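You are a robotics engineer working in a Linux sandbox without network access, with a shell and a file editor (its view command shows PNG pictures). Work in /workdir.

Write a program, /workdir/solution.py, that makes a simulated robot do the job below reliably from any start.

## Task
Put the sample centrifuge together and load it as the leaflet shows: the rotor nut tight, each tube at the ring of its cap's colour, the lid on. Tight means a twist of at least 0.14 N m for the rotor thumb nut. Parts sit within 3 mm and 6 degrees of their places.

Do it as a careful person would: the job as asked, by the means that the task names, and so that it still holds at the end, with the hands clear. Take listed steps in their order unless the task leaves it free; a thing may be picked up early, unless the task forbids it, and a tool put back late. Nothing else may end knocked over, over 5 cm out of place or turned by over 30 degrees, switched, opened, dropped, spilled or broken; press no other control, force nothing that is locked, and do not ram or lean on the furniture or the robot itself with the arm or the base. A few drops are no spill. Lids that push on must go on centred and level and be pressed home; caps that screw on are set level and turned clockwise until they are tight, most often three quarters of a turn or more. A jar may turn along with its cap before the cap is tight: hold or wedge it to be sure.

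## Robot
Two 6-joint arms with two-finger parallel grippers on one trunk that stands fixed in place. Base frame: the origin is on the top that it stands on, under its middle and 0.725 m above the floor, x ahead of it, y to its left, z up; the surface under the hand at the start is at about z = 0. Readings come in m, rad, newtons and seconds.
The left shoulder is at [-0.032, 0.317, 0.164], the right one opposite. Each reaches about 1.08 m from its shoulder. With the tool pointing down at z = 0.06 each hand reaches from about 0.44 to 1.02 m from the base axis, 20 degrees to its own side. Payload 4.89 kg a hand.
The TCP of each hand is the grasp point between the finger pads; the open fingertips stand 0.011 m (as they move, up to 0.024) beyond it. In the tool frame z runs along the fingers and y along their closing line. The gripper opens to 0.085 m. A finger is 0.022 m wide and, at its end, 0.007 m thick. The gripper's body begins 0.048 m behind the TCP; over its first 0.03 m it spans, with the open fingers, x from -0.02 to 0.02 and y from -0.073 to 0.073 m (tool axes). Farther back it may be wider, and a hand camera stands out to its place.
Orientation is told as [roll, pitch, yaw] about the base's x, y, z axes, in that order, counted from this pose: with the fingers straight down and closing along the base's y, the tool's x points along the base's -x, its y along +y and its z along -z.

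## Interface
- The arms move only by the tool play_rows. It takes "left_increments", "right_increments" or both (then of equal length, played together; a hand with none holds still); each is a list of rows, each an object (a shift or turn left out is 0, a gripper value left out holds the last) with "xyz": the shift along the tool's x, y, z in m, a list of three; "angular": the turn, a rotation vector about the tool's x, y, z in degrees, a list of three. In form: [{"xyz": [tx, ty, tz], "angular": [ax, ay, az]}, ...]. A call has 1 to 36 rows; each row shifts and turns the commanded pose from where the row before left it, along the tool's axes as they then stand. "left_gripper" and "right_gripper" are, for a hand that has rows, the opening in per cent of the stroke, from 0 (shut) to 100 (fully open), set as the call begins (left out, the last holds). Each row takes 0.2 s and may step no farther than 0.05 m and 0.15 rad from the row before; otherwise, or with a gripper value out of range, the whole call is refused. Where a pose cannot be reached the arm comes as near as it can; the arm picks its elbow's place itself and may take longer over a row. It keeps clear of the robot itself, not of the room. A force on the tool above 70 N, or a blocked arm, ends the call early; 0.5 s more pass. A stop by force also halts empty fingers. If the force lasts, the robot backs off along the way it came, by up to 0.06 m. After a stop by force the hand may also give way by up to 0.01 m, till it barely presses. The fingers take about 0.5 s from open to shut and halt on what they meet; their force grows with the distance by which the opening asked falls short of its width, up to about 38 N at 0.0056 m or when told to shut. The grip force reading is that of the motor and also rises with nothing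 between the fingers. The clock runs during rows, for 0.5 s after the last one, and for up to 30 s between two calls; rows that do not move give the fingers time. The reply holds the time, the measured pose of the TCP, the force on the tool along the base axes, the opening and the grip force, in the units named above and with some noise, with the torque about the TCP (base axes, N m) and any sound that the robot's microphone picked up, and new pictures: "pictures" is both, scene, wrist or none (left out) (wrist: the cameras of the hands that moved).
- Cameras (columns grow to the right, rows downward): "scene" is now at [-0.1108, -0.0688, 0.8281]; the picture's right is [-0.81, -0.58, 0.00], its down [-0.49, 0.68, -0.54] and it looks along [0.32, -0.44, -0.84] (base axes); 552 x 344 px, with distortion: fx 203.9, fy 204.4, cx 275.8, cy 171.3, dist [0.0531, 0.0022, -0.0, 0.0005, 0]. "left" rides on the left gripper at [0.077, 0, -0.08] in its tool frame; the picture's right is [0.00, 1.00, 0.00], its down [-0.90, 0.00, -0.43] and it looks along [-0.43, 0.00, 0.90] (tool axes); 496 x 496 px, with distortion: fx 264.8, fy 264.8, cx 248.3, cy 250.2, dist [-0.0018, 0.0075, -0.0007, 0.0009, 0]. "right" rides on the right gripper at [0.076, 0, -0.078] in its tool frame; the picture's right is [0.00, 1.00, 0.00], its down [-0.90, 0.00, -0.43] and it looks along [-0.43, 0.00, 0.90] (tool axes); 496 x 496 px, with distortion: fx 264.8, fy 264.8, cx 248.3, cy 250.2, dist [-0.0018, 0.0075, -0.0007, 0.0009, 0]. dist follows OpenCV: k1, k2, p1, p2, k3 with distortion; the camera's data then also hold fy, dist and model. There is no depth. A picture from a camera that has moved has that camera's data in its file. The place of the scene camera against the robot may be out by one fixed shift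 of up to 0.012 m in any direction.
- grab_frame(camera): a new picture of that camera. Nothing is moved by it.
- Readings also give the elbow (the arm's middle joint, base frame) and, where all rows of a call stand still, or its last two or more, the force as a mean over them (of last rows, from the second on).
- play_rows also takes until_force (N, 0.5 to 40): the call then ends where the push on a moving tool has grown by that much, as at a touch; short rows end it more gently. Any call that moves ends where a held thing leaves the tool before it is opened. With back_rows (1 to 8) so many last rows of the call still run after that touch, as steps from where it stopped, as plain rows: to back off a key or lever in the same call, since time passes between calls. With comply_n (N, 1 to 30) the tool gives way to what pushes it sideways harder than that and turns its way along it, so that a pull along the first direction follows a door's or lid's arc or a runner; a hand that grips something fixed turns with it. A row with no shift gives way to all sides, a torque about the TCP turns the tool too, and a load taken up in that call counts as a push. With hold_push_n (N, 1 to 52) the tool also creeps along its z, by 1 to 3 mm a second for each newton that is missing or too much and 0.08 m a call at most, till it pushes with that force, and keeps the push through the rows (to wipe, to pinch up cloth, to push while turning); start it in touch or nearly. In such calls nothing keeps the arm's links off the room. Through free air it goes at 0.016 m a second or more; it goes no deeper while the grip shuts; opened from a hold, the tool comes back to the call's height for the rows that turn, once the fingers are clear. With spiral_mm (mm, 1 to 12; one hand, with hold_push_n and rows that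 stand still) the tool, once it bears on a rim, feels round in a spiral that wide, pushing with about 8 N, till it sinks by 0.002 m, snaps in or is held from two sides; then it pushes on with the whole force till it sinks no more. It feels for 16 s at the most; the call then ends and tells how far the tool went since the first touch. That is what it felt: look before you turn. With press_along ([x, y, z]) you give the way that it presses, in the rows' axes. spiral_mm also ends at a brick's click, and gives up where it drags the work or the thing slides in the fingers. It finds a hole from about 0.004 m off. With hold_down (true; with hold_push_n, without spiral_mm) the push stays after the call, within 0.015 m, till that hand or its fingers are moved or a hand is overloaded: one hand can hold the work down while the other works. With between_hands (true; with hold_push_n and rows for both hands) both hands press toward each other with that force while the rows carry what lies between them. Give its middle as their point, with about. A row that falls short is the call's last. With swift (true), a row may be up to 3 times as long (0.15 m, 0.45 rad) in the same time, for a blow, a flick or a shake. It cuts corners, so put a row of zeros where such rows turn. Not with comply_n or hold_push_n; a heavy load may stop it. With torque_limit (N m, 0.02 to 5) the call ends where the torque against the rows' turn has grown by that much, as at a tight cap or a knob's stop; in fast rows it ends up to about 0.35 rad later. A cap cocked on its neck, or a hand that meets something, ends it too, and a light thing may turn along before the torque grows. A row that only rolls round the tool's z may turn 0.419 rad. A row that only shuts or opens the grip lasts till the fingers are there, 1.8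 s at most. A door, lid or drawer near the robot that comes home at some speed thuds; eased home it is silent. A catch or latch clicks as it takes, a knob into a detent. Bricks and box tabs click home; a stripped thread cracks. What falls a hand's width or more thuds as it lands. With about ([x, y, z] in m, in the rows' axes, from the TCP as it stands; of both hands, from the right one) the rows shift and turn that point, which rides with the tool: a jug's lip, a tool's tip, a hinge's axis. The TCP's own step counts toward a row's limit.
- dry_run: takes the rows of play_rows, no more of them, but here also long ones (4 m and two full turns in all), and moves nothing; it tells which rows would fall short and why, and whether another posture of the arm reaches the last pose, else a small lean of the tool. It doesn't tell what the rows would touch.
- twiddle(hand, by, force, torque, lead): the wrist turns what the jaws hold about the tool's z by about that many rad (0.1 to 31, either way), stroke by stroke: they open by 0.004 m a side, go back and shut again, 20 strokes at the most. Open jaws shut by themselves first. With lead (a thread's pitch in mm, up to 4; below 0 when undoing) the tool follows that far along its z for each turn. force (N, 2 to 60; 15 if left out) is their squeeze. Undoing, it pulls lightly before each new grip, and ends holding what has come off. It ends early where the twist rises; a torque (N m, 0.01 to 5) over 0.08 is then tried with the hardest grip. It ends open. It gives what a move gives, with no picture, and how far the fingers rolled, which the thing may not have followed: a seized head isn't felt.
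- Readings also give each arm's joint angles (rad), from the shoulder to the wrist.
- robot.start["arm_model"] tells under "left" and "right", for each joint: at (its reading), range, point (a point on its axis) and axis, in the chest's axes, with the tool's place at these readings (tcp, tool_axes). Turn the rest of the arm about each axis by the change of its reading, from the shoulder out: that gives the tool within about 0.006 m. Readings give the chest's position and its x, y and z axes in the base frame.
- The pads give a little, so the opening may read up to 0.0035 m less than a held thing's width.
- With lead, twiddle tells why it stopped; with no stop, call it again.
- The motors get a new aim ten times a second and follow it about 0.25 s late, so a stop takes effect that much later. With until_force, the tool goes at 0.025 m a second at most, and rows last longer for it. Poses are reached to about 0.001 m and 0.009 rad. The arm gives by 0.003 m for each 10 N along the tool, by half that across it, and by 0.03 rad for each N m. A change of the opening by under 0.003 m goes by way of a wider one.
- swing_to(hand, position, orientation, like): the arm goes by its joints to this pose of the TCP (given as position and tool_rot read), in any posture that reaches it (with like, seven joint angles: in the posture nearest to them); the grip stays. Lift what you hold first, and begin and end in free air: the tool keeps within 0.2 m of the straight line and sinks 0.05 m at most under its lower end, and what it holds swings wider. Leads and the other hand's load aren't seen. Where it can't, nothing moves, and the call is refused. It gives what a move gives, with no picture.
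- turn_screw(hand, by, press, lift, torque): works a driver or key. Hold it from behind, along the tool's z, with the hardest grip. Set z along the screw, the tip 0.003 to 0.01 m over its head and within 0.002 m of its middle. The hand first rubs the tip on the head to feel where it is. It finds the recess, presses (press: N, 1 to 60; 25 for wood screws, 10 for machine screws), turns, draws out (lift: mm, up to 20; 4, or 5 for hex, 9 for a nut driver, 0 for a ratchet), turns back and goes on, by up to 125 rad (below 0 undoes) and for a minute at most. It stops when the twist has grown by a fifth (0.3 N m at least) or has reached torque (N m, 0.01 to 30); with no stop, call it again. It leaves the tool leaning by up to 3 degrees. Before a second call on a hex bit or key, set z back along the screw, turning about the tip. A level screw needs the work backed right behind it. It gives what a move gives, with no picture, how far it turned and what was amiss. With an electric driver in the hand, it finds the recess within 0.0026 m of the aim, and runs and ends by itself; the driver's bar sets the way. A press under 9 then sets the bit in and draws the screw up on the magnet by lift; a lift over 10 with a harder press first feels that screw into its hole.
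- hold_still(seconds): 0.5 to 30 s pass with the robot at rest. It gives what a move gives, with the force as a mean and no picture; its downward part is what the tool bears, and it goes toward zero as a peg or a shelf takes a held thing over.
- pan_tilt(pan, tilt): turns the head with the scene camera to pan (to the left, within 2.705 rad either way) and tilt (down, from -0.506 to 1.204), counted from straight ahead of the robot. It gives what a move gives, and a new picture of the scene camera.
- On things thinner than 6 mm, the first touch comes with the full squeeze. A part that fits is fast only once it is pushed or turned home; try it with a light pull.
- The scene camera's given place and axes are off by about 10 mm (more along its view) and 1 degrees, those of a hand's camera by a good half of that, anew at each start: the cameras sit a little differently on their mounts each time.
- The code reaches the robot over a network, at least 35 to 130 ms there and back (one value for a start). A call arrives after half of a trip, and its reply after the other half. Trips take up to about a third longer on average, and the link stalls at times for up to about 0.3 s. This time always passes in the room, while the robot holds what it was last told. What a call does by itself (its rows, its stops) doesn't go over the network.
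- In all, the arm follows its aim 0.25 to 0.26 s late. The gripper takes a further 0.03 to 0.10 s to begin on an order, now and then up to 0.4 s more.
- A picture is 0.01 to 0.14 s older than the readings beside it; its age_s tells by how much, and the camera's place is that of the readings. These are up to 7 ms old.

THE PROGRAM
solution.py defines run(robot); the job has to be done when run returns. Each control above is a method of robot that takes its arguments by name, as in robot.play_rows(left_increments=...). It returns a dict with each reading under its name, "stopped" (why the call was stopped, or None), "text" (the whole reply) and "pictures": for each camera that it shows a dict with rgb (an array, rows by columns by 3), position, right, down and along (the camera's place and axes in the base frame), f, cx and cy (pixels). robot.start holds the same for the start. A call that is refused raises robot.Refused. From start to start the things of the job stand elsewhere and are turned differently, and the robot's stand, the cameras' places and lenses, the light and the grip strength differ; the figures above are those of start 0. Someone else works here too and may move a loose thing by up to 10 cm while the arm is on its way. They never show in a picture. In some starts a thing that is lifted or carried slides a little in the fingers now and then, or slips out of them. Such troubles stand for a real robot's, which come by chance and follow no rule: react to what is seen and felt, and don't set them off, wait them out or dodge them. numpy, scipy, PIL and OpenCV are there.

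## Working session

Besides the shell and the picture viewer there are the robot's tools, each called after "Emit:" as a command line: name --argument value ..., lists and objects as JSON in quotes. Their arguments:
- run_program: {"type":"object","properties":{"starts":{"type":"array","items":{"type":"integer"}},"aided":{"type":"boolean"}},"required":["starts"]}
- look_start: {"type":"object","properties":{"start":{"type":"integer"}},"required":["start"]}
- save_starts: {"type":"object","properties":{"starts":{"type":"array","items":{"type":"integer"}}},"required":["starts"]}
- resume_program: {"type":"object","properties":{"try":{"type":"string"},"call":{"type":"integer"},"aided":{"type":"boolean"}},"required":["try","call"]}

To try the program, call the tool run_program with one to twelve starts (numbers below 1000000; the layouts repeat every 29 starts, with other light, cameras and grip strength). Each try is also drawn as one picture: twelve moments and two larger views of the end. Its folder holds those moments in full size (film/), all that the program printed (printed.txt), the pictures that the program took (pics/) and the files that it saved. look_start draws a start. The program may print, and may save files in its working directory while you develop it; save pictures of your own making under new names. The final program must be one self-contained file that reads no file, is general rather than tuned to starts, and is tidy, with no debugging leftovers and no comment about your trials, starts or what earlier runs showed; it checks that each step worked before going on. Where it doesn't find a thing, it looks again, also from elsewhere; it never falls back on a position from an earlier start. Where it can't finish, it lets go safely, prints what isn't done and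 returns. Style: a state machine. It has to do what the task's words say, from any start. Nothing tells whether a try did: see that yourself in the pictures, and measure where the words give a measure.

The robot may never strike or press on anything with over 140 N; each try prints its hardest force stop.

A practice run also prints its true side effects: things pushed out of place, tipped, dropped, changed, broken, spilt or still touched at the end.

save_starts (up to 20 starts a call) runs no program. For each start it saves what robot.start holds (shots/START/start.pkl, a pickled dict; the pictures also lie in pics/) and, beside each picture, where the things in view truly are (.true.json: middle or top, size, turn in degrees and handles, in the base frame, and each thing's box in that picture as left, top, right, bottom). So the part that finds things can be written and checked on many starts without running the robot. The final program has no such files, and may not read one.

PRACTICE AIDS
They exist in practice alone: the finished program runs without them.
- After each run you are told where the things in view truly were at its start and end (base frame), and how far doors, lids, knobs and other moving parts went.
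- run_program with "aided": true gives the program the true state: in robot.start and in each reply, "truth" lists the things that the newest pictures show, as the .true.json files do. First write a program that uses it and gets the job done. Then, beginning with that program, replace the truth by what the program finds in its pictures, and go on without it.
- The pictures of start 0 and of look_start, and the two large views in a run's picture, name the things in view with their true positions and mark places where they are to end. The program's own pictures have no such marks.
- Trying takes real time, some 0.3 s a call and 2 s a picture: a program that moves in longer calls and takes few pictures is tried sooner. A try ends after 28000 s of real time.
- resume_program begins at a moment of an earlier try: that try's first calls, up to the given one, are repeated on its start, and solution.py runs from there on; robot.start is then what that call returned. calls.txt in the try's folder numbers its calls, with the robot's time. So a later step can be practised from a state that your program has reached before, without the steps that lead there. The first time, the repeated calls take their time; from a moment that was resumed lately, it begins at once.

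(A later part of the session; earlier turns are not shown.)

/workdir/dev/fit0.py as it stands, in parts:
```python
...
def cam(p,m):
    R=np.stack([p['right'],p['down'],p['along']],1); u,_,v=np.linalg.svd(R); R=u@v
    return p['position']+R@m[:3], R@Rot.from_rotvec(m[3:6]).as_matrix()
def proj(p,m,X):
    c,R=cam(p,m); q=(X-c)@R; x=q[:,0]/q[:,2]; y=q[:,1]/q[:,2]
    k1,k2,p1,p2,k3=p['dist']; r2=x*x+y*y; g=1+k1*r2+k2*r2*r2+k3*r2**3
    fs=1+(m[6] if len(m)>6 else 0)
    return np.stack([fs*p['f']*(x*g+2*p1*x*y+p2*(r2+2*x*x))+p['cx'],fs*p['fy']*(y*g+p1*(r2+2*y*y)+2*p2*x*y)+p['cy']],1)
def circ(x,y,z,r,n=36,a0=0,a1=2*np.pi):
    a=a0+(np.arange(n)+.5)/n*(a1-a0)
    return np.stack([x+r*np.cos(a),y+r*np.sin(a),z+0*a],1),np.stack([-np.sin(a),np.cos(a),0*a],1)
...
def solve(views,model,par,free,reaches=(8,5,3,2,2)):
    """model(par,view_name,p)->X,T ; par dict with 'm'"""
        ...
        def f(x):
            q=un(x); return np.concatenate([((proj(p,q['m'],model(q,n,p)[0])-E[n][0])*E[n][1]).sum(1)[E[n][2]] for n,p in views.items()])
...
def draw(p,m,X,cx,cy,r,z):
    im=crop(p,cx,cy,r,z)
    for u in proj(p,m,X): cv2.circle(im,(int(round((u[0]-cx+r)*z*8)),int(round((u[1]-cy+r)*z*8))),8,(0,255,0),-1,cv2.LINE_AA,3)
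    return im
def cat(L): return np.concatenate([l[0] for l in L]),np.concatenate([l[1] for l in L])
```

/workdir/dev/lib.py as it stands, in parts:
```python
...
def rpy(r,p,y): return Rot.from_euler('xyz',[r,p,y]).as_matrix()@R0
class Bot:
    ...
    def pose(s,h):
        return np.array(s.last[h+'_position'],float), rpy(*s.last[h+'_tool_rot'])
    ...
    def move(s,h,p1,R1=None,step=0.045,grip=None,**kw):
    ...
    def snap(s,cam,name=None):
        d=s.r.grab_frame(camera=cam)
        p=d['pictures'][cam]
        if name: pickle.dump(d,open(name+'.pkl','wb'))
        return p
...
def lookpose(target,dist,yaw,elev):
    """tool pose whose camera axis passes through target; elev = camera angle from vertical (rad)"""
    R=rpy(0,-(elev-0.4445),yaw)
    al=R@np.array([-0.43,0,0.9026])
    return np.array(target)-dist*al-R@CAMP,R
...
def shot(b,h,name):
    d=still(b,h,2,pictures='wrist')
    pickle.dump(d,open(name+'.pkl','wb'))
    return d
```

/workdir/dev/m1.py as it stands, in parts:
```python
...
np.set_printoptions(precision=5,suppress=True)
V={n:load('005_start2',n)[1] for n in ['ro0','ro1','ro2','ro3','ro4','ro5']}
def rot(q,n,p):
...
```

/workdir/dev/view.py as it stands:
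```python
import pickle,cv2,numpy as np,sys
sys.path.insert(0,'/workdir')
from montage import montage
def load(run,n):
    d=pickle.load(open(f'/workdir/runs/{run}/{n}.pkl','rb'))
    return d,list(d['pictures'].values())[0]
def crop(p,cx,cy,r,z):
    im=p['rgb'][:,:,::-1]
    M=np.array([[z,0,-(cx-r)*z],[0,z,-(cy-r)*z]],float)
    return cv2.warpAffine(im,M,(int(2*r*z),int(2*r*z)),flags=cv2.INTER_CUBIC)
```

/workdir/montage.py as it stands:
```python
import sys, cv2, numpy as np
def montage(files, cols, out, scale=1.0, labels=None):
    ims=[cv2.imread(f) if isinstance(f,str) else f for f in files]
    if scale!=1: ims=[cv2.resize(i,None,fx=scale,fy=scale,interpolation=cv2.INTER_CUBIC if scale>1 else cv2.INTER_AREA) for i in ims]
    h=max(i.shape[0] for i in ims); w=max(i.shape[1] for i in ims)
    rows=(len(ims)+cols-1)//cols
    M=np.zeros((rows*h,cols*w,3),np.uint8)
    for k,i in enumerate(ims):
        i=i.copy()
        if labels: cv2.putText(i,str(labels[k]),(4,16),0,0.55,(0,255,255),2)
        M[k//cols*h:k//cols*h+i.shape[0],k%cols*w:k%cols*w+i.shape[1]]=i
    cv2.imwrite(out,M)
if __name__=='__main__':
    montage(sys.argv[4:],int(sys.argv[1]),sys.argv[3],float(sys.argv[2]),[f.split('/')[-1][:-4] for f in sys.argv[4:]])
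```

View /workdir/m.png

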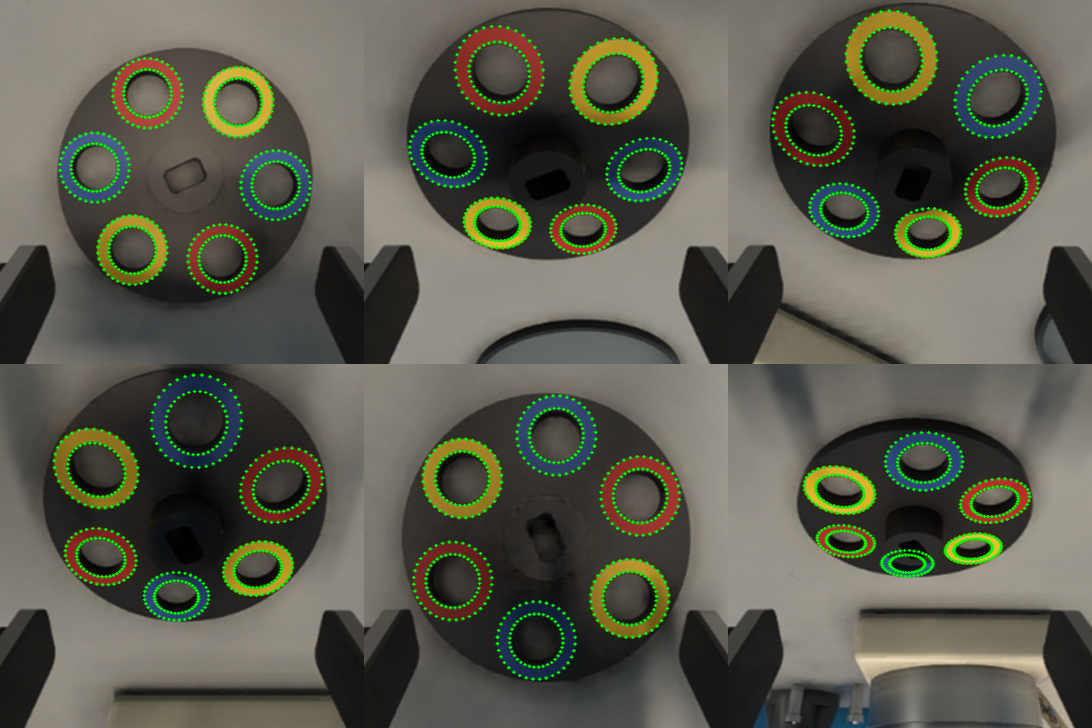

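```bash
cd /workdir/dev; cat > m2.py <<'E'
from fit0 import *
np.set_printoptions(precision=5,suppress=True)
V={n:load('005_start2',n)[1] for n in ['ro0','ro1','ro2','ro3','ro4','ro5']}
def rot(q,n,p):
    L=[]
    for k in range(6):
        a=q['yaw']+np.pi/6+k*np.pi/3; x,y=q['c']+q['R']*np.array([np.cos(a),np.sin(a)])
        L+=[circ(x,y,q['z'],q['ro'])]
    return cat(L)
par=dict(m=np.array([-0.00081,  0.00308,  0.00471, -0.00913,  0.00032, -0.00205]),c=[0.2875,0.1962],yaw=-1.1408,R=0.0472,z=0.008,ro=0.018,ri=0.0115)
q=solve(V,rot,par,['m','c','yaw','R','z','ro'],(2,2,2))
print(q); m=q['m']
for n,p in V.items():
    r=solve({n:p},rot,q,['c','yaw','z'],(2,2)); print(n,r['c'],r['yaw'],r['z'],p['age_s'])
np.save('m_left2.npy',m)
# side elevation: rectify on the vertical plane through the axis, facing the camera
def elev(p,m,c,w,z0,z1,s=8000):
    cp,_=cam(p,m); d=np.array([c[0]-cp[0],c[1]-cp[1],0]); d/=np.linalg.norm(d); e=np.array([d[1],-d[0],0])
    a,z=np.meshgrid(np.arange(-w,w,1/s),np.arange(z1,z0,-1/s))
    X=np.array([c[0],c[1],0])+a.reshape(-1,1)*e+z.reshape(-1,1)*[0,0,1]
    u=proj(p,m,X).reshape(*a.shape,2).astype(np.float32)
    im=cv2.remap(p['rgb'][:,:,::-1],u[...,0],u[...,1],cv2.INTER_CUBIC)
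    im=(255*(im/255.)**0.7).astype(np.uint8)
    for k in range(int(z0*100)+1,int(z1*100)+1):
        y=int((z1-k/100)*s); cv2.line(im,(0,y),(im.shape[1],y),(0,200,0),1); cv2.putText(im,str(k*10),(2,y-2),0,.45,(0,255,255),1)
    for k in range(-int(w*100),int(w*100)+1):
        x=int((w+k/100)*s); cv2.line(im,(x,0),(x,im.shape[0]),(0,200,0),1)
    return im
if __name__=='__main__':
  montage([elev(load('005_start2',n)[1],m,(0.33,-0.04),0.02,0.075,0.165) for n in ('sp5','sp7','sp6')]+[elev(load('005_start2','li1')[1],m,(0.512,0.222),0.03,0.04,0.13)],4,'/workdir/m.png')
E
python3 m2.py
```

```text
n 1205 mad 0.137
{'m': array([-0.00075,  0.0031 ,  0.0035 , -0.00914, -0.00003, -0.0013 ]), 'c': array([0.28751, 0.19622]), 'yaw': np.float64(-1.1416843769873857), 'R': np.float64(0.04748351627643683), 'z': np.float64(0.007802771192109774), 'ro': np.float64(0.018081319392483197), 'ri': np.float64(0.0115)}
n 204 mad 0.095
ro0 [0.28738 0.19611] -1.1421031787594915 0.007692693341862965 0.044
n 205 mad 0.089
ro1 [0.28767 0.19637] -1.1418908680941942 0.0077640451939572875 0.029
n 201 mad 0.099
ro2 [0.2875  0.19618] -1.141324625067476 0.007797669553223589 0.014
n 204 mad 0.095
ro3 [0.2875 0.1964] -1.1416903613927243 0.007932519891800372 0.042
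n 193 mad 0.071
ro4 [0.28749 0.19614] -1.1420362459424815 0.007784224650081248 0.037
n 194 mad 0.123
ro5 [0.28758 0.19618] -1.14099429602889 0.007740392895412979 0.037
```

View /workdir/m.png

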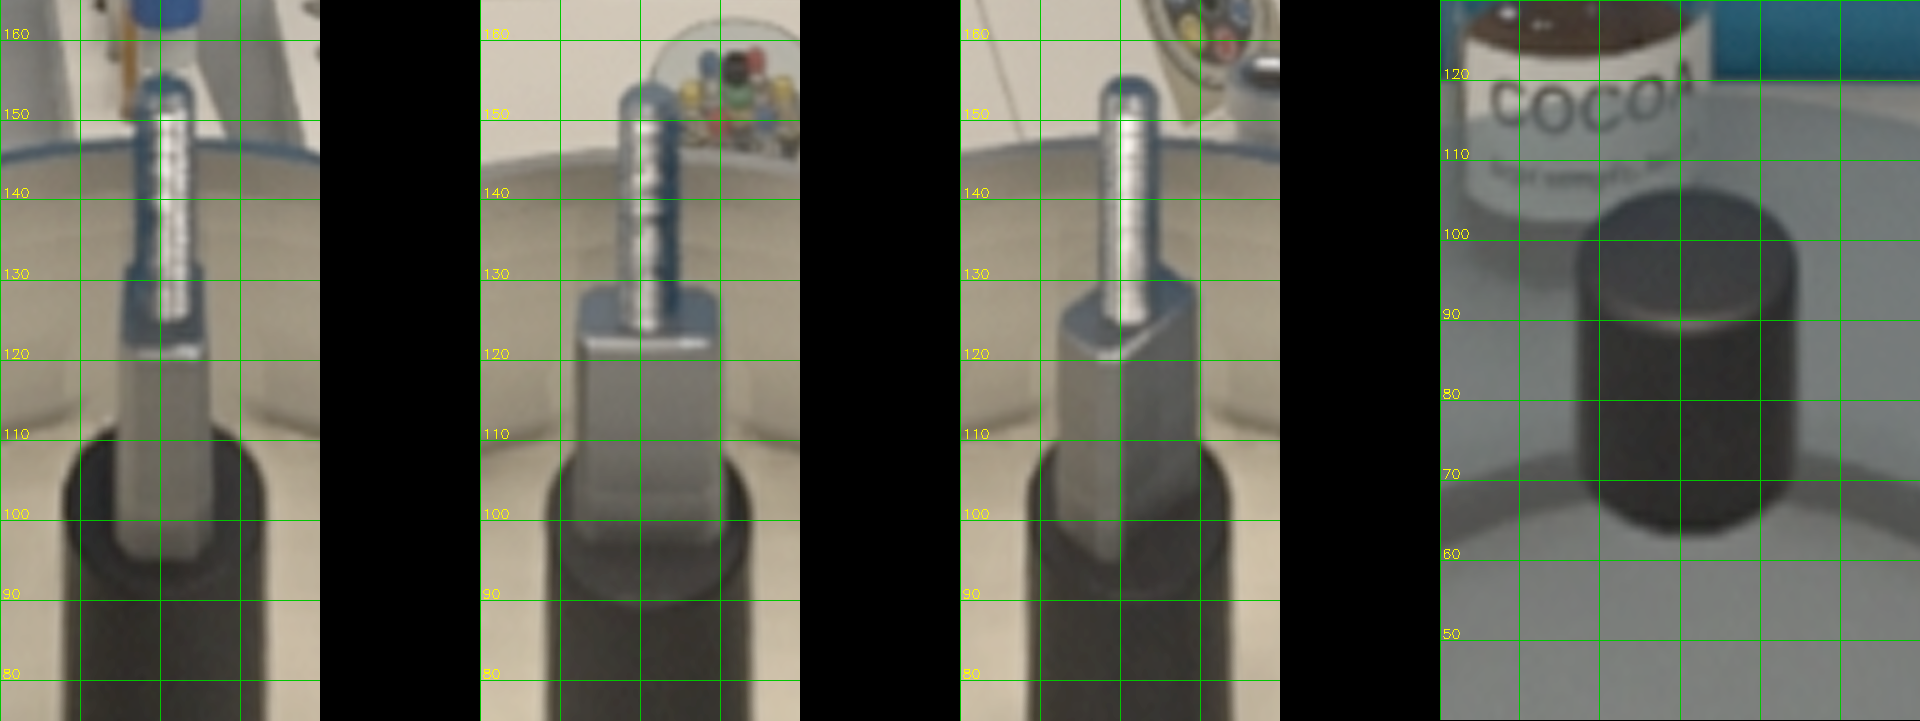

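```bash
cd /workdir/dev; cat > m3.py <<'E'
from fit0 import *
np.set_printoptions(precision=5,suppress=True)
m=np.load('m_left2.npy')
ims=[]
for n,cx,cy,r in (('sp0',248,200,248),('sp7',248,130,160),('sp4',248,248,200),('li0',248,220,180)):
    d,p=load('005_start2',n); ims.append(crop(p,cx,cy,r,300/r))
d,p=load('005_start2','sp7'); ims.append(crop(p,140,130,50,6))
d,p=load('005_start2','li1'); ims.append(crop(p,170,170,50,6))
montage(ims,3,'/workdir/m.png',0.9)
E
python3 m3.py
```

```text
(no output)
```

View /workdir/m.png

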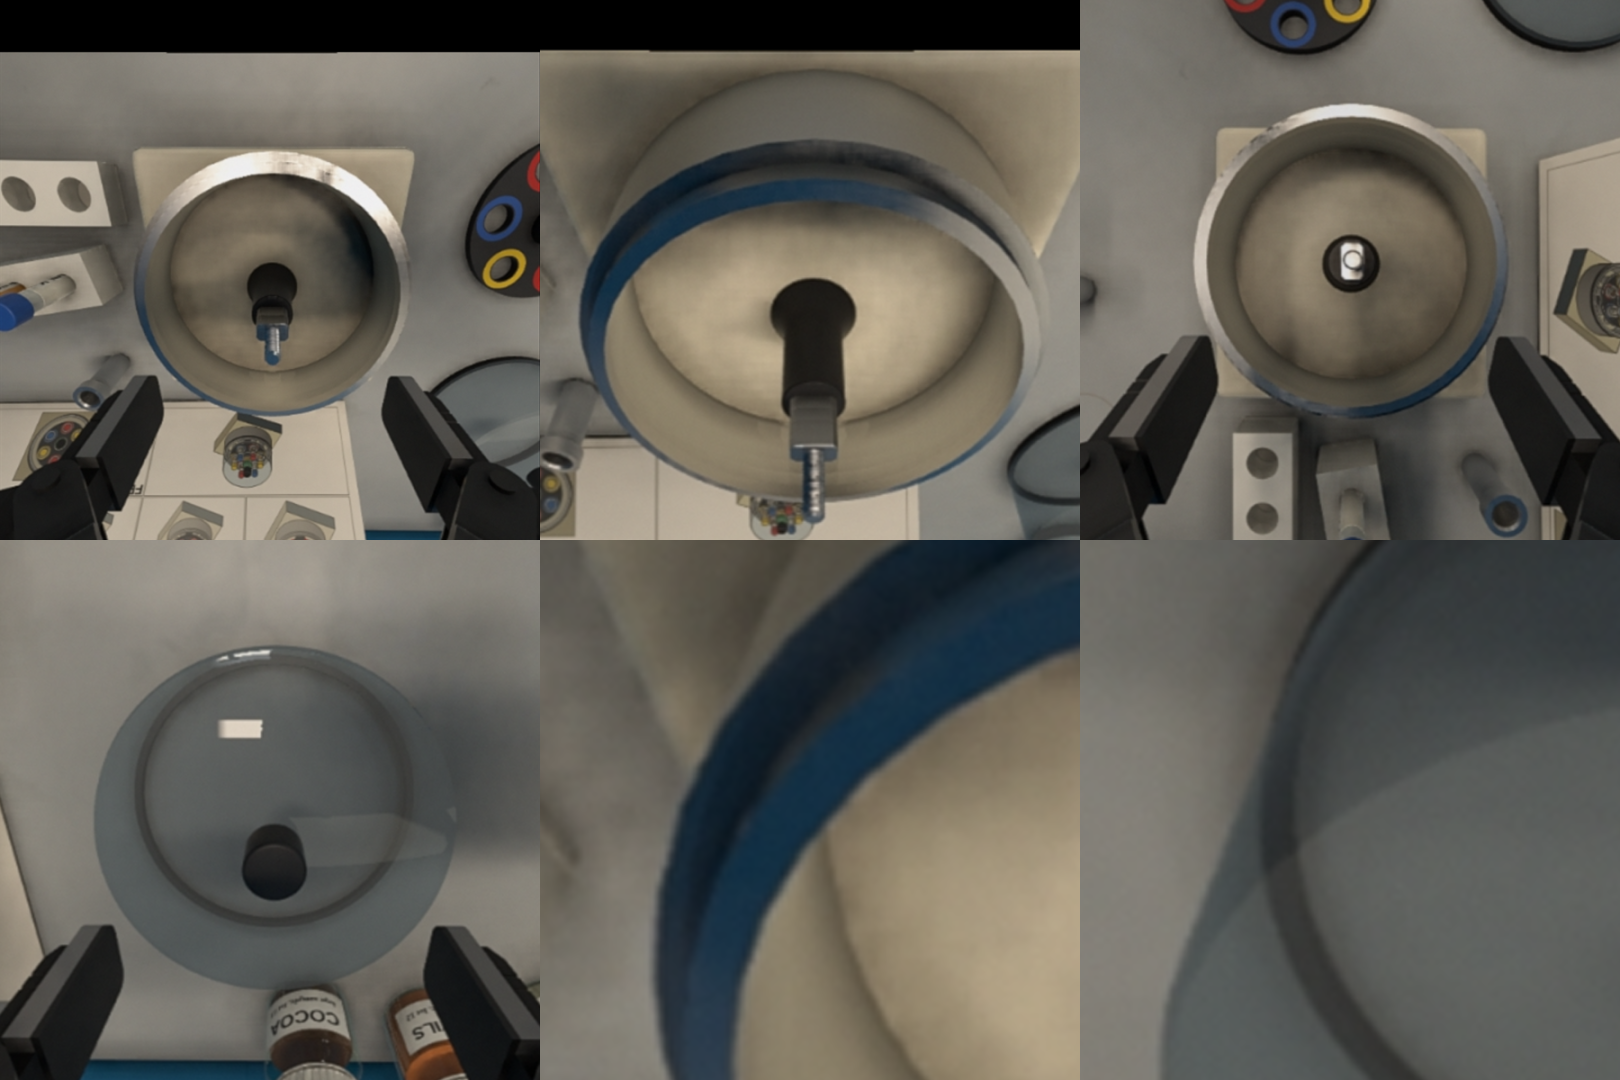

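```bash
cd /workdir/dev; cat > m4.py <<'E'
from fit0 import *
from scipy.ndimage import maximum_filter
np.set_printoptions(precision=4,suppress=True)
m=np.load('m_left2.npy')
def sweep(names,c,rs,zs,m,top=8):
    S=np.zeros((len(rs),len(zs)))
    a=np.linspace(0,2*np.pi,48,endpoint=False)
    for n in names:
        p=load('005_start2',n)[1]; f=np.sqrt(p['rgb'].astype(float))
        g=np.sqrt(sum(gaussian_filter(f[...,k],.7,order=o)**2 for k in range(3) for o in((0,1),(1,0))))
        g=np.sqrt(g)
        r,z,A=np.meshgrid(rs,zs,a,indexing='ij')
        u=proj(p,m,np.stack([c[0]+r*np.cos(A),c[1]+r*np.sin(A),z],-1).reshape(-1,3))
        S+=map_coordinates(g,[u[:,1],u[:,0]],order=1).reshape(r.shape).mean(-1)
    pk=np.argwhere(S==maximum_filter(S,9)); pk=sorted(pk,key=lambda k:-S[tuple(k)])[:top]
    print([(round(rs[i]*1e3,1).item(),round(zs[j]*1e3,1).item(),round(S[i,j]/len(names),2).item()) for i,j in pk])
N=['sp0','sp1','sp2','sp3','sp4','sp5','sp6','sp7','sp8']
sweep(N,(0.33,-0.0405),np.arange(.07,.095,.0003),np.arange(.03,.11,.0005),m)
sweep(N,(0.33,-0.0405),np.arange(.002,.025,.0003),np.arange(.03,.16,.0005),m)
sweep(['li0','li1','li2'],(0.512,0.2213),np.arange(.075,.095,.0003),np.arange(-.005,.09,.0005),m)
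sweep(['li0','li1','li2'],(0.512,0.2213),np.arange(.008,.02,.0003),np.arange(.06,.11,.0005),m,3)
sweep(['ro%d'%i for i in range(6)],(0.2875,0.1962),np.arange(.01,.07,.0003),np.arange(-.005,.03,.0005),m)
V={n:load('005_start2',n)[1] for n in N}
q=solve(V,lambda q,n,p:circ(*q['c'],q['z'],q['r'],120),dict(m=m,c=[.33,-.0405],z=.09,r=.078),['c','z','r'],(6,4,2,2)); print(q)
E
python3 m4.py
```

```text
[(78.4, 103.0, 1.03), (85.6, 101.0, 0.96), (80.2, 48.5, 0.78), (86.2, 40.0, 0.64), (74.8, 57.0, 0.64), (85.3, 86.0, 0.64), (83.2, 91.0, 0.63), (92.2, 69.0, 0.62)]
[(19.7, 49.0, 1.49), (3.2, 127.0, 1.22), (3.8, 130.5, 1.22), (3.5, 145.0, 1.2), (3.2, 154.0, 1.2), (3.8, 136.0, 1.2), (13.1, 102.0, 1.14), (10.7, 114.0, 0.97)]
[(89.4, 5.0, 0.83), (87.3, 73.0, 0.8), (86.1, -4.0, 0.72), (83.7, 12.5, 0.57), (93.0, 9.0, 0.52), (75.3, 88.0, 0.5), (87.9, 84.0, 0.5), (87.6, 89.0, 0.48)]
[(13.7, 98.0, 1.25), (14.3, 75.5, 1.02), (16.7, 106.5, 0.54)]
[(66.7, 7.5, 1.44), (48.4, 18.5, 0.83), (58.0, 0.5, 0.83), (50.8, 23.0, 0.81), (53.8, 13.5, 0.81), (36.4, 8.0, 0.81), (46.6, 27.0, 0.81), (52.6, 7.0, 0.81)]
n 355 mad 0.426
{'m': array([-0.0007,  0.0031,  0.0035, -0.0091, -0.    , -0.0013]), 'c': array([ 0.3296, -0.0413]), 'z': np.float64(0.09326882937420025), 'r': np.float64(0.07978410301635963)}
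```

```bash
cd /workdir/dev; cat > m5.py <<'E'
from fit0 import *
np.set_printoptions(precision=5,suppress=True)
m=np.load('m_left2.npy')
N=['sp0','sp1','sp2','sp3','sp4','sp5','sp6','sp7','sp8']
V={n:load('005_start2',n)[1] for n in N}
def arc(c,z,r,p,half,n=60,far=False):
    d=p['position'][:2]-c; a=np.arctan2(d[1],d[0])+(np.pi if far else 0)
    return circ(*c,z,r,n,a-half,a+half)
pr=lambda t,q:print(t,{k:np.round(v,5) for k,v in q.items() if k!='m'})
q=solve(V,lambda q,n,p:circ(*q['c'],q['z'],q['r'],120),dict(m=m,c=[.33,-.0405],z=.103,r=.0784),['c','z','r'],(3,2,2)); pr('lip in',q)
c=q['c']
for n in N:
    r=solve({n:V[n]},lambda q,n,p:circ(*q['c'],q['z'],q['r'],120),q,['c','z'],(2,)); pr(n,r)
q1=solve(V,lambda q,n,p:circ(*q['c'],q['z'],q['r'],120),dict(m=m,c=c,z=q['z'],r=.084),['r'],(3,2,2)); pr('lip out',q1)
q2=solve(V,lambda q,n,p:arc(q['c'],q['z'],q['r'],p,1.2),dict(m=m,c=c,z=.094,r=.089),['z','r'],(4,3,2,2)); pr('shoulder',q2)
q3=solve(V,lambda q,n,p:arc(q['c'],q['z'],q['r'],p,1.8),dict(m=m,c=c,z=.049,r=.0197),['c','z','r'],(3,2,2)); pr('foot',q3)
X=lambda p:np.concatenate([circ(*c,q['z'],q['r'],120)[0],circ(*c,q1['z'],q1['r'],120)[0],arc(c,q2['z'],q2['r'],p,1.6)[0]])
ims=[draw(V['sp7'],m,X(V['sp7']),180,110,80,3.5),draw(V['sp4'],m,X(V['sp4']),180,160,80,3.5)]
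L={n:load('005_start2',n)[1] for n in ['li0','li1','li2']}
k=solve(L,lambda q,n,p:arc(q['c'],q['z'],q['r'],p,1.6,far=True),dict(m=m,c=[.512,.2213],z=.1,r=.014),['c','r'],(3,2,2)); pr('knob',k)
k2=solve(L,lambda q,n,p:arc(q['c'],q['z'],q['r'],p,1.3),dict(m=m,c=k['c'],z=.073,r=k['r']),['z'],(3,2,2)); pr('knob foot',k2)
k3=solve(L,lambda q,n,p:circ(*q['c'],q['z'],q['r'],120),dict(m=m,c=k['c'],z=.073,r=.088),['c','z','r'],(3,2,2)); pr('lid top',k3)
k4=solve(L,lambda q,n,p:arc(q['c'],q['z'],q['r'],p,1.3),dict(m=m,c=k['c'],z=.0,r=.088),['r'],(3,2,2)); pr('lid foot near',k4)
k5=solve(L,lambda q,n,p:arc(q['c'],q['z'],q['r'],p,1.3,far=True),dict(m=m,c=k['c'],z=.0,r=.085),['r'],(3,2,2)); pr('lid foot far in',k5)
k6=solve(L,lambda q,n,p:arc(q['c'],q['z'],q['r'],p,1.3,far=True),dict(m=m,c=k['c'],z=.005,r=.0885),['z'],(3,2,2)); pr('lid band top far',k6)
R={n:load('005_start2',n)[1] for n in ['ro0','ro1','ro2','ro3','ro4','ro5']}
h=solve(R,lambda q,n,p:circ(*q['c'],q['z'],q['r'],120),dict(m=m,c=[.2875,.1962],z=.007,r=.0665),['c','z','r'],(3,2,2)); pr('disc',h)
def rect(c,z,a,b,yaw,n=8):
    e=np.array([np.cos(yaw),np.sin(yaw),0]); f=np.array([-e[1],e[0],0]); t=np.linspace(-.7,.7,n)[:,None]; o=np.array([*c,z])
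    return cat([(o+s*a*e+t*b*f,f+0*t) for s in(1,-1)]+[(o+s*b*f+t*a*e,e+0*t) for s in(1,-1)])
for p in R.values(): p['sm']=gaussian_filter(np.sqrt(p['rgb'].astype(float))*25,(0.6,0.6,0))
h=solve({k:R[k] for k in('ro1','ro2','ro3','ro5')},lambda q,n,p:rect(q['c'],q['z'],q['a'],q['b'],q['yaw']),dict(m=m,c=[.2875,.1962],z=.026,a=.0095,b=.006,yaw=-1.1417),['c','z','a','b','yaw'],(3,2,2)); pr('slot',h)
h=solve({k:V[k] for k in('sp4','sp8')},lambda q,n,p:rect(q['c'],q['z'],q['a'],q['b'],q['yaw']),dict(m=m,c=c,z=.127,a=.009,b=.0055,yaw=-1.57),['c','a','b','yaw'],(3,2,2)); pr('tang',h)
montage(ims,2,'/workdir/m.png')
E
python3 m5.py | grep -v '^n '
```

```text
lip in {'c': array([ 0.32966, -0.04123]), 'z': np.float64(0.10243), 'r': np.float64(0.07875)}
sp0 {'c': array([ 0.32977, -0.04097]), 'z': np.float64(0.10254), 'r': np.float64(0.07875)}
sp1 {'c': array([ 0.32998, -0.04138]), 'z': np.float64(0.10261), 'r': np.float64(0.07875)}
sp2 {'c': array([ 0.32957, -0.0414 ]), 'z': np.float64(0.10268), 'r': np.float64(0.07875)}
sp3 {'c': array([ 0.32926, -0.04164]), 'z': np.float64(0.10232), 'r': np.float64(0.07875)}
sp4 {'c': array([ 0.32934, -0.04149]), 'z': np.float64(0.10184), 'r': np.float64(0.07875)}
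sp5 {'c': array([ 0.32964, -0.04103]), 'z': np.float64(0.10254), 'r': np.float64(0.07875)}
sp6 {'c': array([ 0.32964, -0.04117]), 'z': np.float64(0.10255), 'r': np.float64(0.07875)}
sp7 {'c': array([ 0.32958, -0.04105]), 'z': np.float64(0.10209), 'r': np.float64(0.07875)}
sp8 {'c': array([ 0.32989, -0.04112]), 'z': np.float64(0.10193), 'r': np.float64(0.07875)}
lip out {'c': array([ 0.32966, -0.04123]), 'z': np.float64(0.10243), 'r': np.float64(0.08385)}
shoulder {'c': array([ 0.32966, -0.04123]), 'z': np.float64(0.09424), 'r': np.float64(0.08877)}
foot {'c': array([ 0.32951, -0.04116]), 'z': np.float64(0.04901), 'r': np.float64(0.01987)}
knob {'c': array([0.51076, 0.22138]), 'z': np.float64(0.1), 'r': np.float64(0.0132)}
knob foot {'c': array([0.51076, 0.22138]), 'z': np.float64(0.07498), 'r': np.float64(0.0132)}
lid top {'c': array([0.51069, 0.22132]), 'z': np.float64(0.073), 'r': np.float64(0.0875)}
lid foot near {'c': array([0.51076, 0.22138]), 'z': np.float64(0.0), 'r': np.float64(0.08922)}
lid foot far in {'c': array([0.51076, 0.22138]), 'z': np.float64(0.0), 'r': np.float64(0.08413)}
lid band top far {'c': array([0.51076, 0.22138]), 'z': np.float64(0.00698), 'r': np.float64(0.0885)}
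disc {'c': array([0.28751, 0.19618]), 'z': np.float64(0.00741), 'r': np.float64(0.06666)}
slot {'c': array([0.2875 , 0.19631]), 'z': np.float64(0.02588), 'a': np.float64(0.00929), 'b': np.float64(0.0058), 'yaw': np.float64(-1.14114)}
tang {'c': array([ 0.32957, -0.04126]), 'z': np.float64(0.127), 'a': np.float64(0.00858), 'b': np.float64(0.00544), 'yaw': np.float64(-1.55614)}
```

View /workdir/m.png

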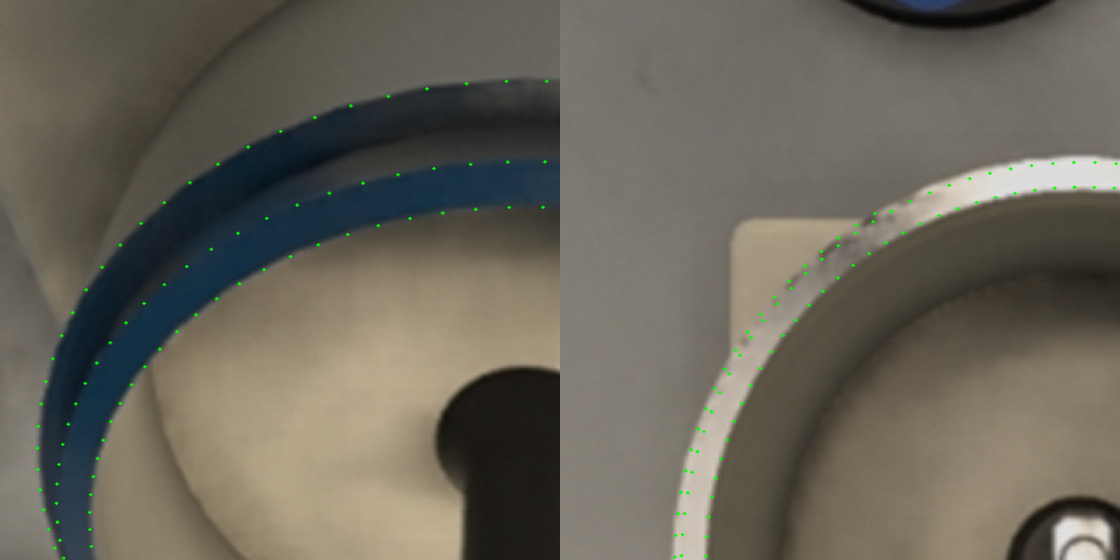

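```bash
cd /workdir/dev; cat > m6.py <<'E'
from fit0 import *
ims=[]
for s in (2,22):
    d=pickle.load(open(f'/workdir/shots/{s}/start.pkl','rb')); p=d['pictures']['scene']
    for z,sc in ((0,300),(-0.725,300)):
        x,y=np.meshgrid(np.arange(1.0,-0.6,-1/sc),np.arange(0.9,-1.7,-1/sc),indexing='ij')
        X=np.stack([x,y,z+0*x],-1).reshape(-1,3); u=proj(p,np.zeros(6),X).reshape(*x.shape,2).astype(np.float32)
        im=cv2.remap(p['rgb'][:,:,::-1],u[...,0],u[...,1],cv2.INTER_LINEAR)
        for k in np.arange(-1.6,1,.2):
            c=int((0.9-k)*sc); cv2.line(im,(c,0),(c,999),(0,200,0)); cv2.putText(im,'%.1f'%k,(c,12),0,.4,(0,255,255))
            c=int((1-k)*sc); cv2.line(im,(0,c),(999,c),(0,200,0)); cv2.putText(im,'%.1f'%k,(0,c),0,.4,(0,255,255))
        ims.append(im)
montage(ims,2,'/workdir/m.png')
E
python3 m6.py
cat > t1.py <<'E'
def run(robot):
    b=Bot(robot)
    b.move('left',[0.45,0.45,0.40])
    h='right'
    b.move(h,[0.36,-0.42,0.40])
    first=True
    for z in (0.005,0.055,0.14,0.2,0.3):
      for yaw in (0,1.57,3.0,-1.57):
        for pitch in (0,):
            p,R=b.pose(h)
            rows=b.rows(p,R,np.array([0.36,-0.42,z]),rpy(0,pitch,yaw),5,5)
            rows+=b.rows(np.array([0.36,-0.42,z]),rpy(0,pitch,yaw),np.array([0.16,-0.42,z]),rpy(0,pitch,yaw),0.01001)
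            d=robot.dry_run(right_increments=rows)
            if first: print(d); first=False
            print(z,yaw,d['text'][:230].replace('\n',' | '))
    d=robot.pan_tilt(pan=-1.57,tilt=0.9)
    d=robot.pan_tilt(pan=0,tilt=1.2)
    p,R=lookpose([-0.1,0,0.35],0.5,3.14-0.9,1.3)
    b.move(h,[0.3,-0.2,0.4],rpy(0,0,1.5)); b.move(h,p,R); shot(b,h,'pole')
    p,R=lookpose([0.06,0.42,0.15],0.5,1.9,1.1)
    b.move(h,p,R); shot(b,h,'lbase')
E
cd ..; cat dev/lib.py dev/t1.py > solution.py
```

```text
(no output)
```

View /workdir/m.png

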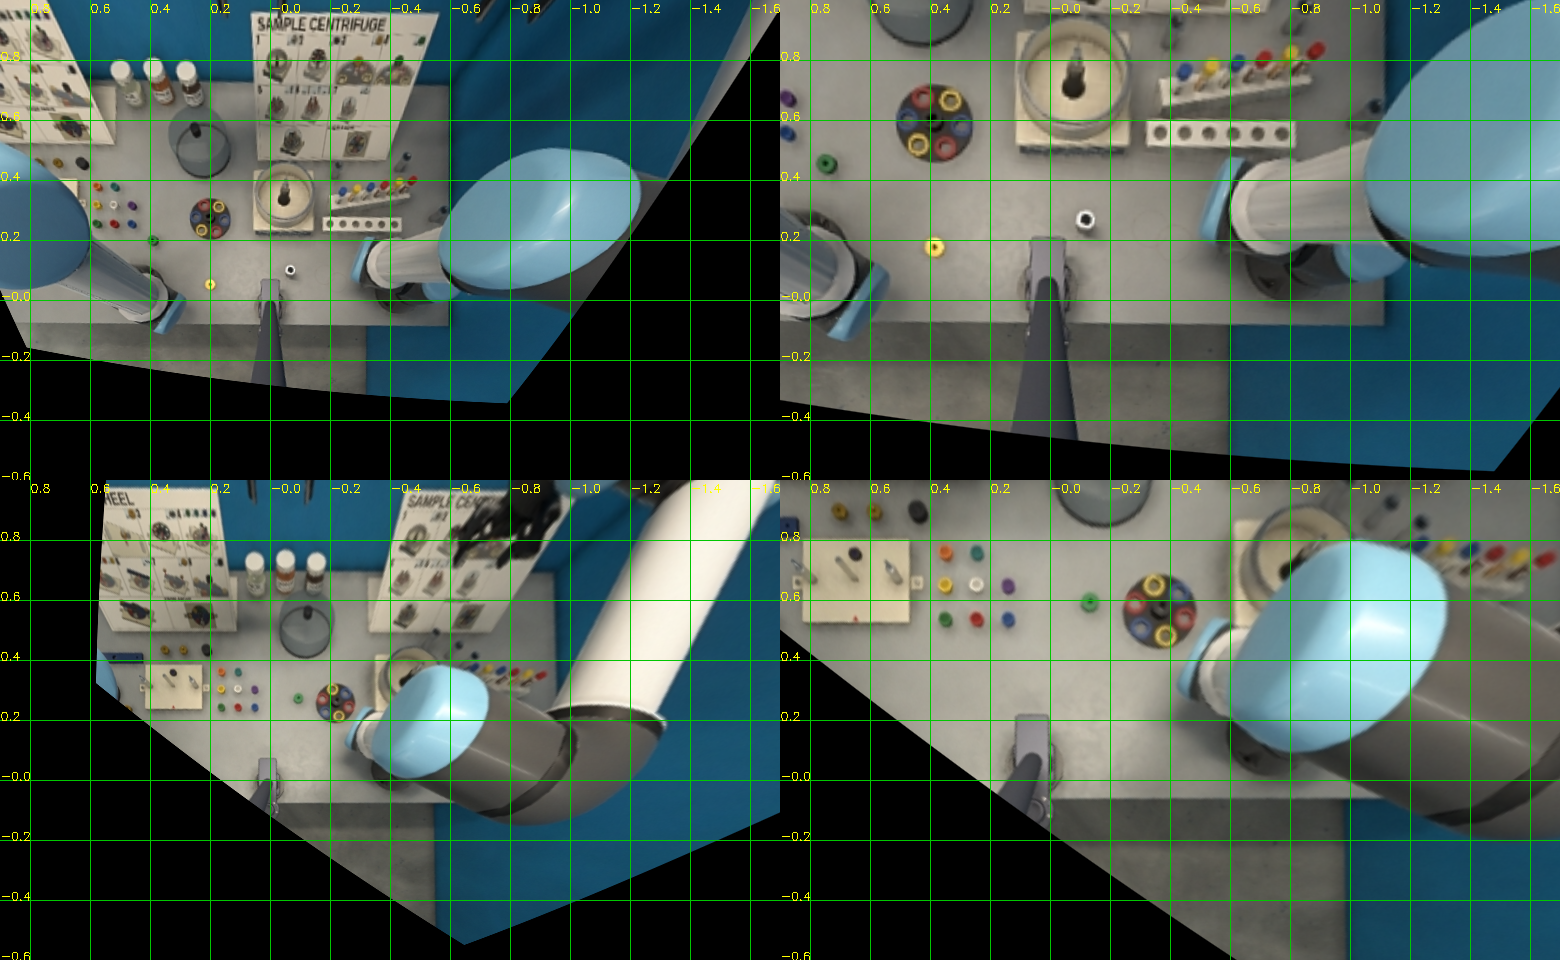

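Emit:
run_program --starts '[2]'

```text
start 2: the program ran to its end; ended at 18 s after 29 calls; force stops 0; side effects: none; picture: runs/006_start2/film.png
truly, at the start (base frame, m): rotor middle [0.288, 0.197, 0.013], turned -65.0 degrees; clamp washer middle [0.073, 0.195, 0.005], turned -7.0 degrees; red capped tube middle [0.351, -0.329, 0.056], turned -80.0 degrees; steel bucket middle [0.46, -0.414, 0.032], turned 77.0 degrees; blue capped tube middle [0.331, -0.208, 0.056], turned -80.0 degrees; steel bucket middle [0.297, -0.529, 0.032], turned -165.0 degrees; yellow capped tube middle [0.338, -0.249, 0.056], turned -80.0 degrees; steel bucket middle [0.432, -0.204, 0.032], turned 124.0 degrees; red capped tube middle [0.365, -0.41, 0.056], turned -80.0 degrees; blue capped tube middle [0.345, -0.289, 0.056], turned -80.0 degrees; steel bucket middle [0.11, -0.061, 0.032], turned -90.0 degrees; yellow capped tube middle [0.358, -0.37, 0.056], turned -80.0 degrees; dome lid middle [0.512, 0.222, 0.05], turned -90.0 degrees; rotor thumb nut middle [0.213, 0.38, 0.008], turned 34.0 degrees; centrifuge leaflet middle [0.581, -0.164, 0.133], turned -89.0 degrees; centrifuge base middle [0.33, -0.04, 0.077], turned -90.0 degrees
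truly, at the end (base frame, m): rotor middle [0.288, 0.197, 0.013], turned -65.0 degrees; clamp washer middle [0.073, 0.195, 0.005], turned -7.0 degrees; steel bucket middle [0.078, -0.307, 0.032], turned 171.0 degrees; red capped tube middle [0.351, -0.329, 0.056], turned -80.0 degrees; blue capped tube middle [0.331, -0.208, 0.056], turned -80.0 degrees; steel bucket middle [0.297, -0.529, 0.032], turned -165.0 degrees; yellow capped tube middle [0.338, -0.249, 0.056], turned -80.0 degrees; steel bucket middle [0.432, -0.204, 0.032], turned 124.0 degrees; red capped tube middle [0.365, -0.41, 0.056], turned -80.0 degrees; steel bucket middle [0.189, -0.297, 0.032], turned -30.0 degrees; blue capped tube middle [0.345, -0.289, 0.056], turned -80.0 degrees; steel bucket middle [0.11, -0.061, 0.032], turned -90.0 degrees; yellow capped tube middle [0.358, -0.37, 0.056], turned -80.0 degrees; dome lid middle [0.512, 0.222, 0.05], turned -90.0 degrees; rotor thumb nut middle [0.213, 0.38, 0.008], turned 34.0 degrees; centrifuge base middle [0.33, -0.04, 0.077], turned -90.0 degrees
last pose from here)
0.14 1.57 right hand would fall short: row 13, 14, 15, 16, 17, 18, 19, 20, 21 (row 13: the arm would meet the robot's body; short by 0.01 m and 0.0 rad; no clear posture reaches the last pose from here)
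0.14 3.0 right hand would fall short: row 1, 2, 3, 4, 5, 6, 7, 8, 9, 10, 11, 12, 13, 14, 15, 16, 17, 18, 19, 20, 21 (row 1: joint 6 at its end (1 is at the shoulder); short by 0.034 m and 0.401 rad; no clear posture reaches the last pose f
0.14 -1.57 right hand would fall short: row 13, 14, 15, 16, 17, 18, 19, 20, 21 (row 13: the arm would meet the robot's body; short by 0.01 m and 0.0 rad; no clear posture reaches the last pose from here)
0.2 0 right hand would fall short: row 13, 14, 15, 16, 17, 18, 19, 20, 21 (row 13: the arm would meet the robot's body; short by 0.004 m and 0.0 rad; no clear posture reaches the last pose from here; it does with the tool turned by [-0.
0.2 1.57 right hand would fall short: row 14, 15, 16, 17, 18, 19, 20, 21 (row 14: the arm would meet the robot's body; short by 0.009 m and 0.0 rad; no clear posture reaches the last pose from here)
0.2 3.0 right hand would fall short: row 1, 2, 3, 4, 5, 6, 7, 8, 9, 10, 11, 12, 13, 14, 15, 16, 17, 18, 19, 20, 21 (row 1: joint 6 at its end (1 is at the shoulder); short by 0.026 m and 0.401 rad; no clear posture reaches the last pose f
0.2 -1.57 right hand would fall short: row 14, 15, 16, 17, 18, 19, 20, 21 (row 14: the arm would meet the robot's body; short by 0.009 m and 0.0 rad; no clear posture reaches the last pose from here)
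0.3 0 right hand would fall short: row 17, 18, 19, 20, 21 (row 17: the arm would meet the robot's body; short by 0.012 m and 0.0 rad; no clear posture reaches the last pose from here; it does with the tool turned by [-0.192, 0.192, 0.0]
0.3 1.57 right hand would fall short: row 17, 18, 19, 20, 21 (row 17: the arm would meet the robot's body; short by 0.013 m and 0.0 rad; no clear posture reaches the last pose from here; it does with the tool turned by [-0.192, 0.192, 0.0]
0.3 3.0 right hand would fall short: row 1, 2, 3, 4, 5, 6, 7, 8, 9, 10, 11, 12, 13, 14, 15, 16, 17, 18, 19, 20, 21 (row 1: joint 6 at its end (1 is at the shoulder); short by 0.013 m and 0.401 rad; no clear posture reaches the last pose f
0.3 -1.57 right hand would fall short: row 17, 18, 19, 20, 21 (row 17: the arm would meet the robot's body; short by 0.013 m and 0.0 rad; no clear posture reaches the last pose from here; it does with the tool turned by [0.0, 0.262, 0.0] ra
```

```bash
cd /workdir; sed -E 's/(row [0-9]+)(, [0-9]+)+/\1../' runs/006_start2/printed.txt | cut -c1-260 | grep -v '^[0-9.]* 3.0' | head -12; python3 - <<'E'
import sys; sys.path.insert(0,'dev')
from view import *
montage([load('006_start2',n)[1]['rgb'][:,:,::-1] for n in ('pole','lbase')],2,'m.png')
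E
```

```text
{'stopped': None, 'text': "right hand would fall short: row 5.. (row 5: the arm would meet the robot's body; short by 0.004 m and 0.0 rad; no clear posture reaches the last pose from here)", 'right hand would fall short': "row 5, 6, 7, 8, 9, 10, 11, 12, 13, 14
0.005 0 right hand would fall short: row 5.. (row 5: the arm would meet the robot's body; short by 0.004 m and 0.0 rad; no clear posture reaches the last pose from here)
0.005 1.57 right hand would fall short: row 5.. (row 5: the arm would meet the robot's body; short by 0.004 m and 0.0 rad; no clear posture reaches the last pose from here)
0.005 -1.57 right hand would fall short: row 5.. (row 5: the arm would meet the robot's body; short by 0.004 m and 0.0 rad; no clear posture reaches the last pose from here)
0.055 0 right hand would fall short: row 10.. (row 10: the arm would meet the robot's body; short by 0.012 m and 0.0 rad; no clear posture reaches the last pose from here)
0.055 1.57 right hand would fall short: row 10.. (row 10: the arm would meet the robot's body; short by 0.011 m and 0.0 rad; no clear posture reaches the last pose from here)
0.055 -1.57 right hand would fall short: row 10.. (row 10: the arm would meet the robot's body; short by 0.011 m and 0.0 rad; no clear posture reaches the last pose from here)
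0.14 0 right hand would fall short: row 13.. (row 13: the arm would meet the robot's body; short by 0.013 m and 0.0 rad; no clear posture reaches the last pose from here)
0.14 1.57 right hand would fall short: row 13.. (row 13: the arm would meet the robot's body; short by 0.01 m and 0.0 rad; no clear posture reaches the last pose from here)
0.14 -1.57 right hand would fall short: row 13.. (row 13: the arm would meet the robot's body; short by 0.01 m and 0.0 rad; no clear posture reaches the last pose from here)
0.2 0 right hand would fall short: row 13.. (row 13: the arm would meet the robot's body; short by 0.004 m and 0.0 rad; no clear posture reaches the last pose from here; it does with the tool turned by [-0.
0.2 1.57 right hand would fall short: row 14.. (row 14: the arm would meet the robot's body; short by 0.009 m and 0.0 rad; no clear posture reaches the last pose from here)
```

View /workdir/m.png

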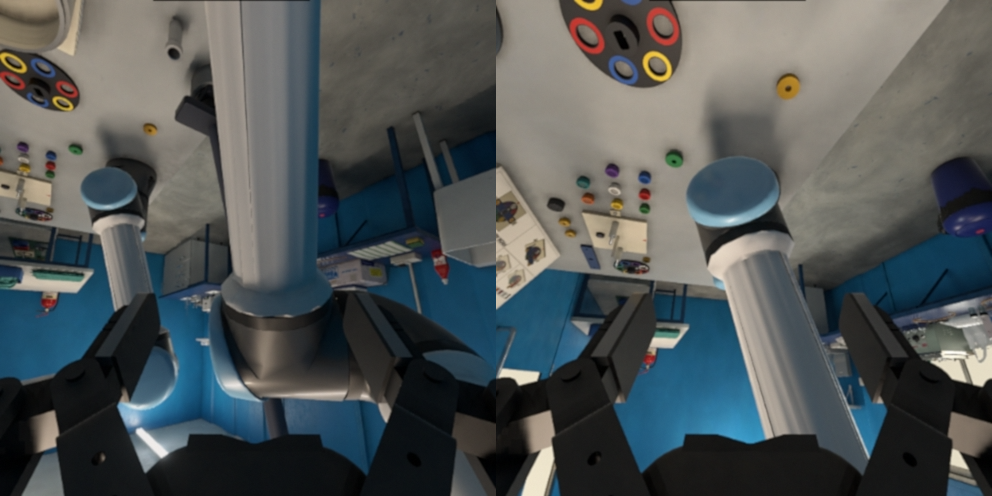

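```bash
cd /workdir/dev; cat > m7.py <<'E'
from fit0 import *
np.set_printoptions(precision=5,suppress=True)
pr=lambda t,q:print(t,{k:np.round(v,5) for k,v in q.items()})
def arc(c,z,r,p,half,n=40,far=False):
    d=p['position'][:2]-c; a=np.arctan2(d[1],d[0])+(np.pi if far else 0)
    return circ(*c,z,r,n,a-half,a+half)
V={n:load('005_start2',n)[1] for n in ['tu0','tu1','tu2','bu0','bu1','bu2']}
T=np.array([[.351,-.329],[.345,-.289],[.338,-.249],[.331,-.208]])
def mod(q,n,p):
    if n[0]=='t': return cat([arc(c,q['zt'],q['rt'],p,1.7,far=True) for c in q['T'].reshape(-1,2)]+[arc(c,q['zt']-q['hc'],q['rt'],p,1.2) for c in q['T'].reshape(-1,2)])
    return cat([circ(*q['b'],.063,q['ri']),arc(q['b'],.063,q['ro'],p,1.6,far=True)])
par=dict(m=np.zeros(6),T=T.ravel(),zt=.106,rt=.01,hc=.016,b=[.11,-.061],ri=.009,ro=.014)
q=solve(V,mod,par,['m'],(12,12,8,8,6,4)); q=solve(V,mod,q,['m','T','b','ri','ro','rt','hc'],(4,3,3,2,2)); pr('',q)
m=q['m']; np.save('m_right2.npy',m)
def elev(p,m,c,w,z0,z1,s=6000):
    cp,_=cam(p,m); d=np.array([c[0]-cp[0],c[1]-cp[1],0]); d/=np.linalg.norm(d); e=np.array([d[1],-d[0],0])
    a,z=np.meshgrid(np.arange(-w,w,1/s),np.arange(z1,z0,-1/s))
    X=np.array([c[0],c[1],0])+a.reshape(-1,1)*e+z.reshape(-1,1)*[0,0,1]
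    u=proj(p,m,X).reshape(*a.shape,2).astype(np.float32)
    im=cv2.remap(p['rgb'][:,:,::-1],u[...,0],u[...,1],cv2.INTER_CUBIC)
    im=cv2.normalize(im,None,0,255,cv2.NORM_MINMAX)
    for k in range(int(z0*100),int(z1*100)+1):
        y=int((z1-k/100)*s); cv2.line(im,(0,y),(im.shape[1],y),(0,200,0),1); cv2.putText(im,str(k*10),(2,y-2),0,.45,(0,255,255),1)
    for k in range(-int(w*100),int(w*100)+1):
        x=int((w+k/100)*s); cv2.line(im,(x,0),(x,im.shape[0]),(0,200,0),1)
    return im
montage([elev(V['bu1'],m,q['b'],.02,-.015,.08),elev(V['tu1'],m,q['T'][2:4],.02,.025,.12),elev(load('005_start2','wa1')[1],m,(.073,.195),.02,-.02,.03),draw(V['bu0'],m,mod(q,'bu0',V['bu0'])[0],248,255,30,4)],4,'/workdir/m.png')
E
python3 m7.py
```

```text
n 1149 mad 0.722
n 1151 mad 0.172
 {'m': array([-0.00087,  0.00296, -0.01622, -0.00511, -0.00257, -0.00076]), 'T': array([ 0.35039, -0.33214,  0.34308, -0.28901,  0.33574, -0.24574,
        0.32847, -0.20274]), 'zt': np.float64(0.106), 'rt': np.float64(0.0105), 'hc': np.float64(0.01667), 'b': array([ 0.10846, -0.06072]), 'ri': np.float64(0.01054), 'ro': np.float64(0.01532)}
```

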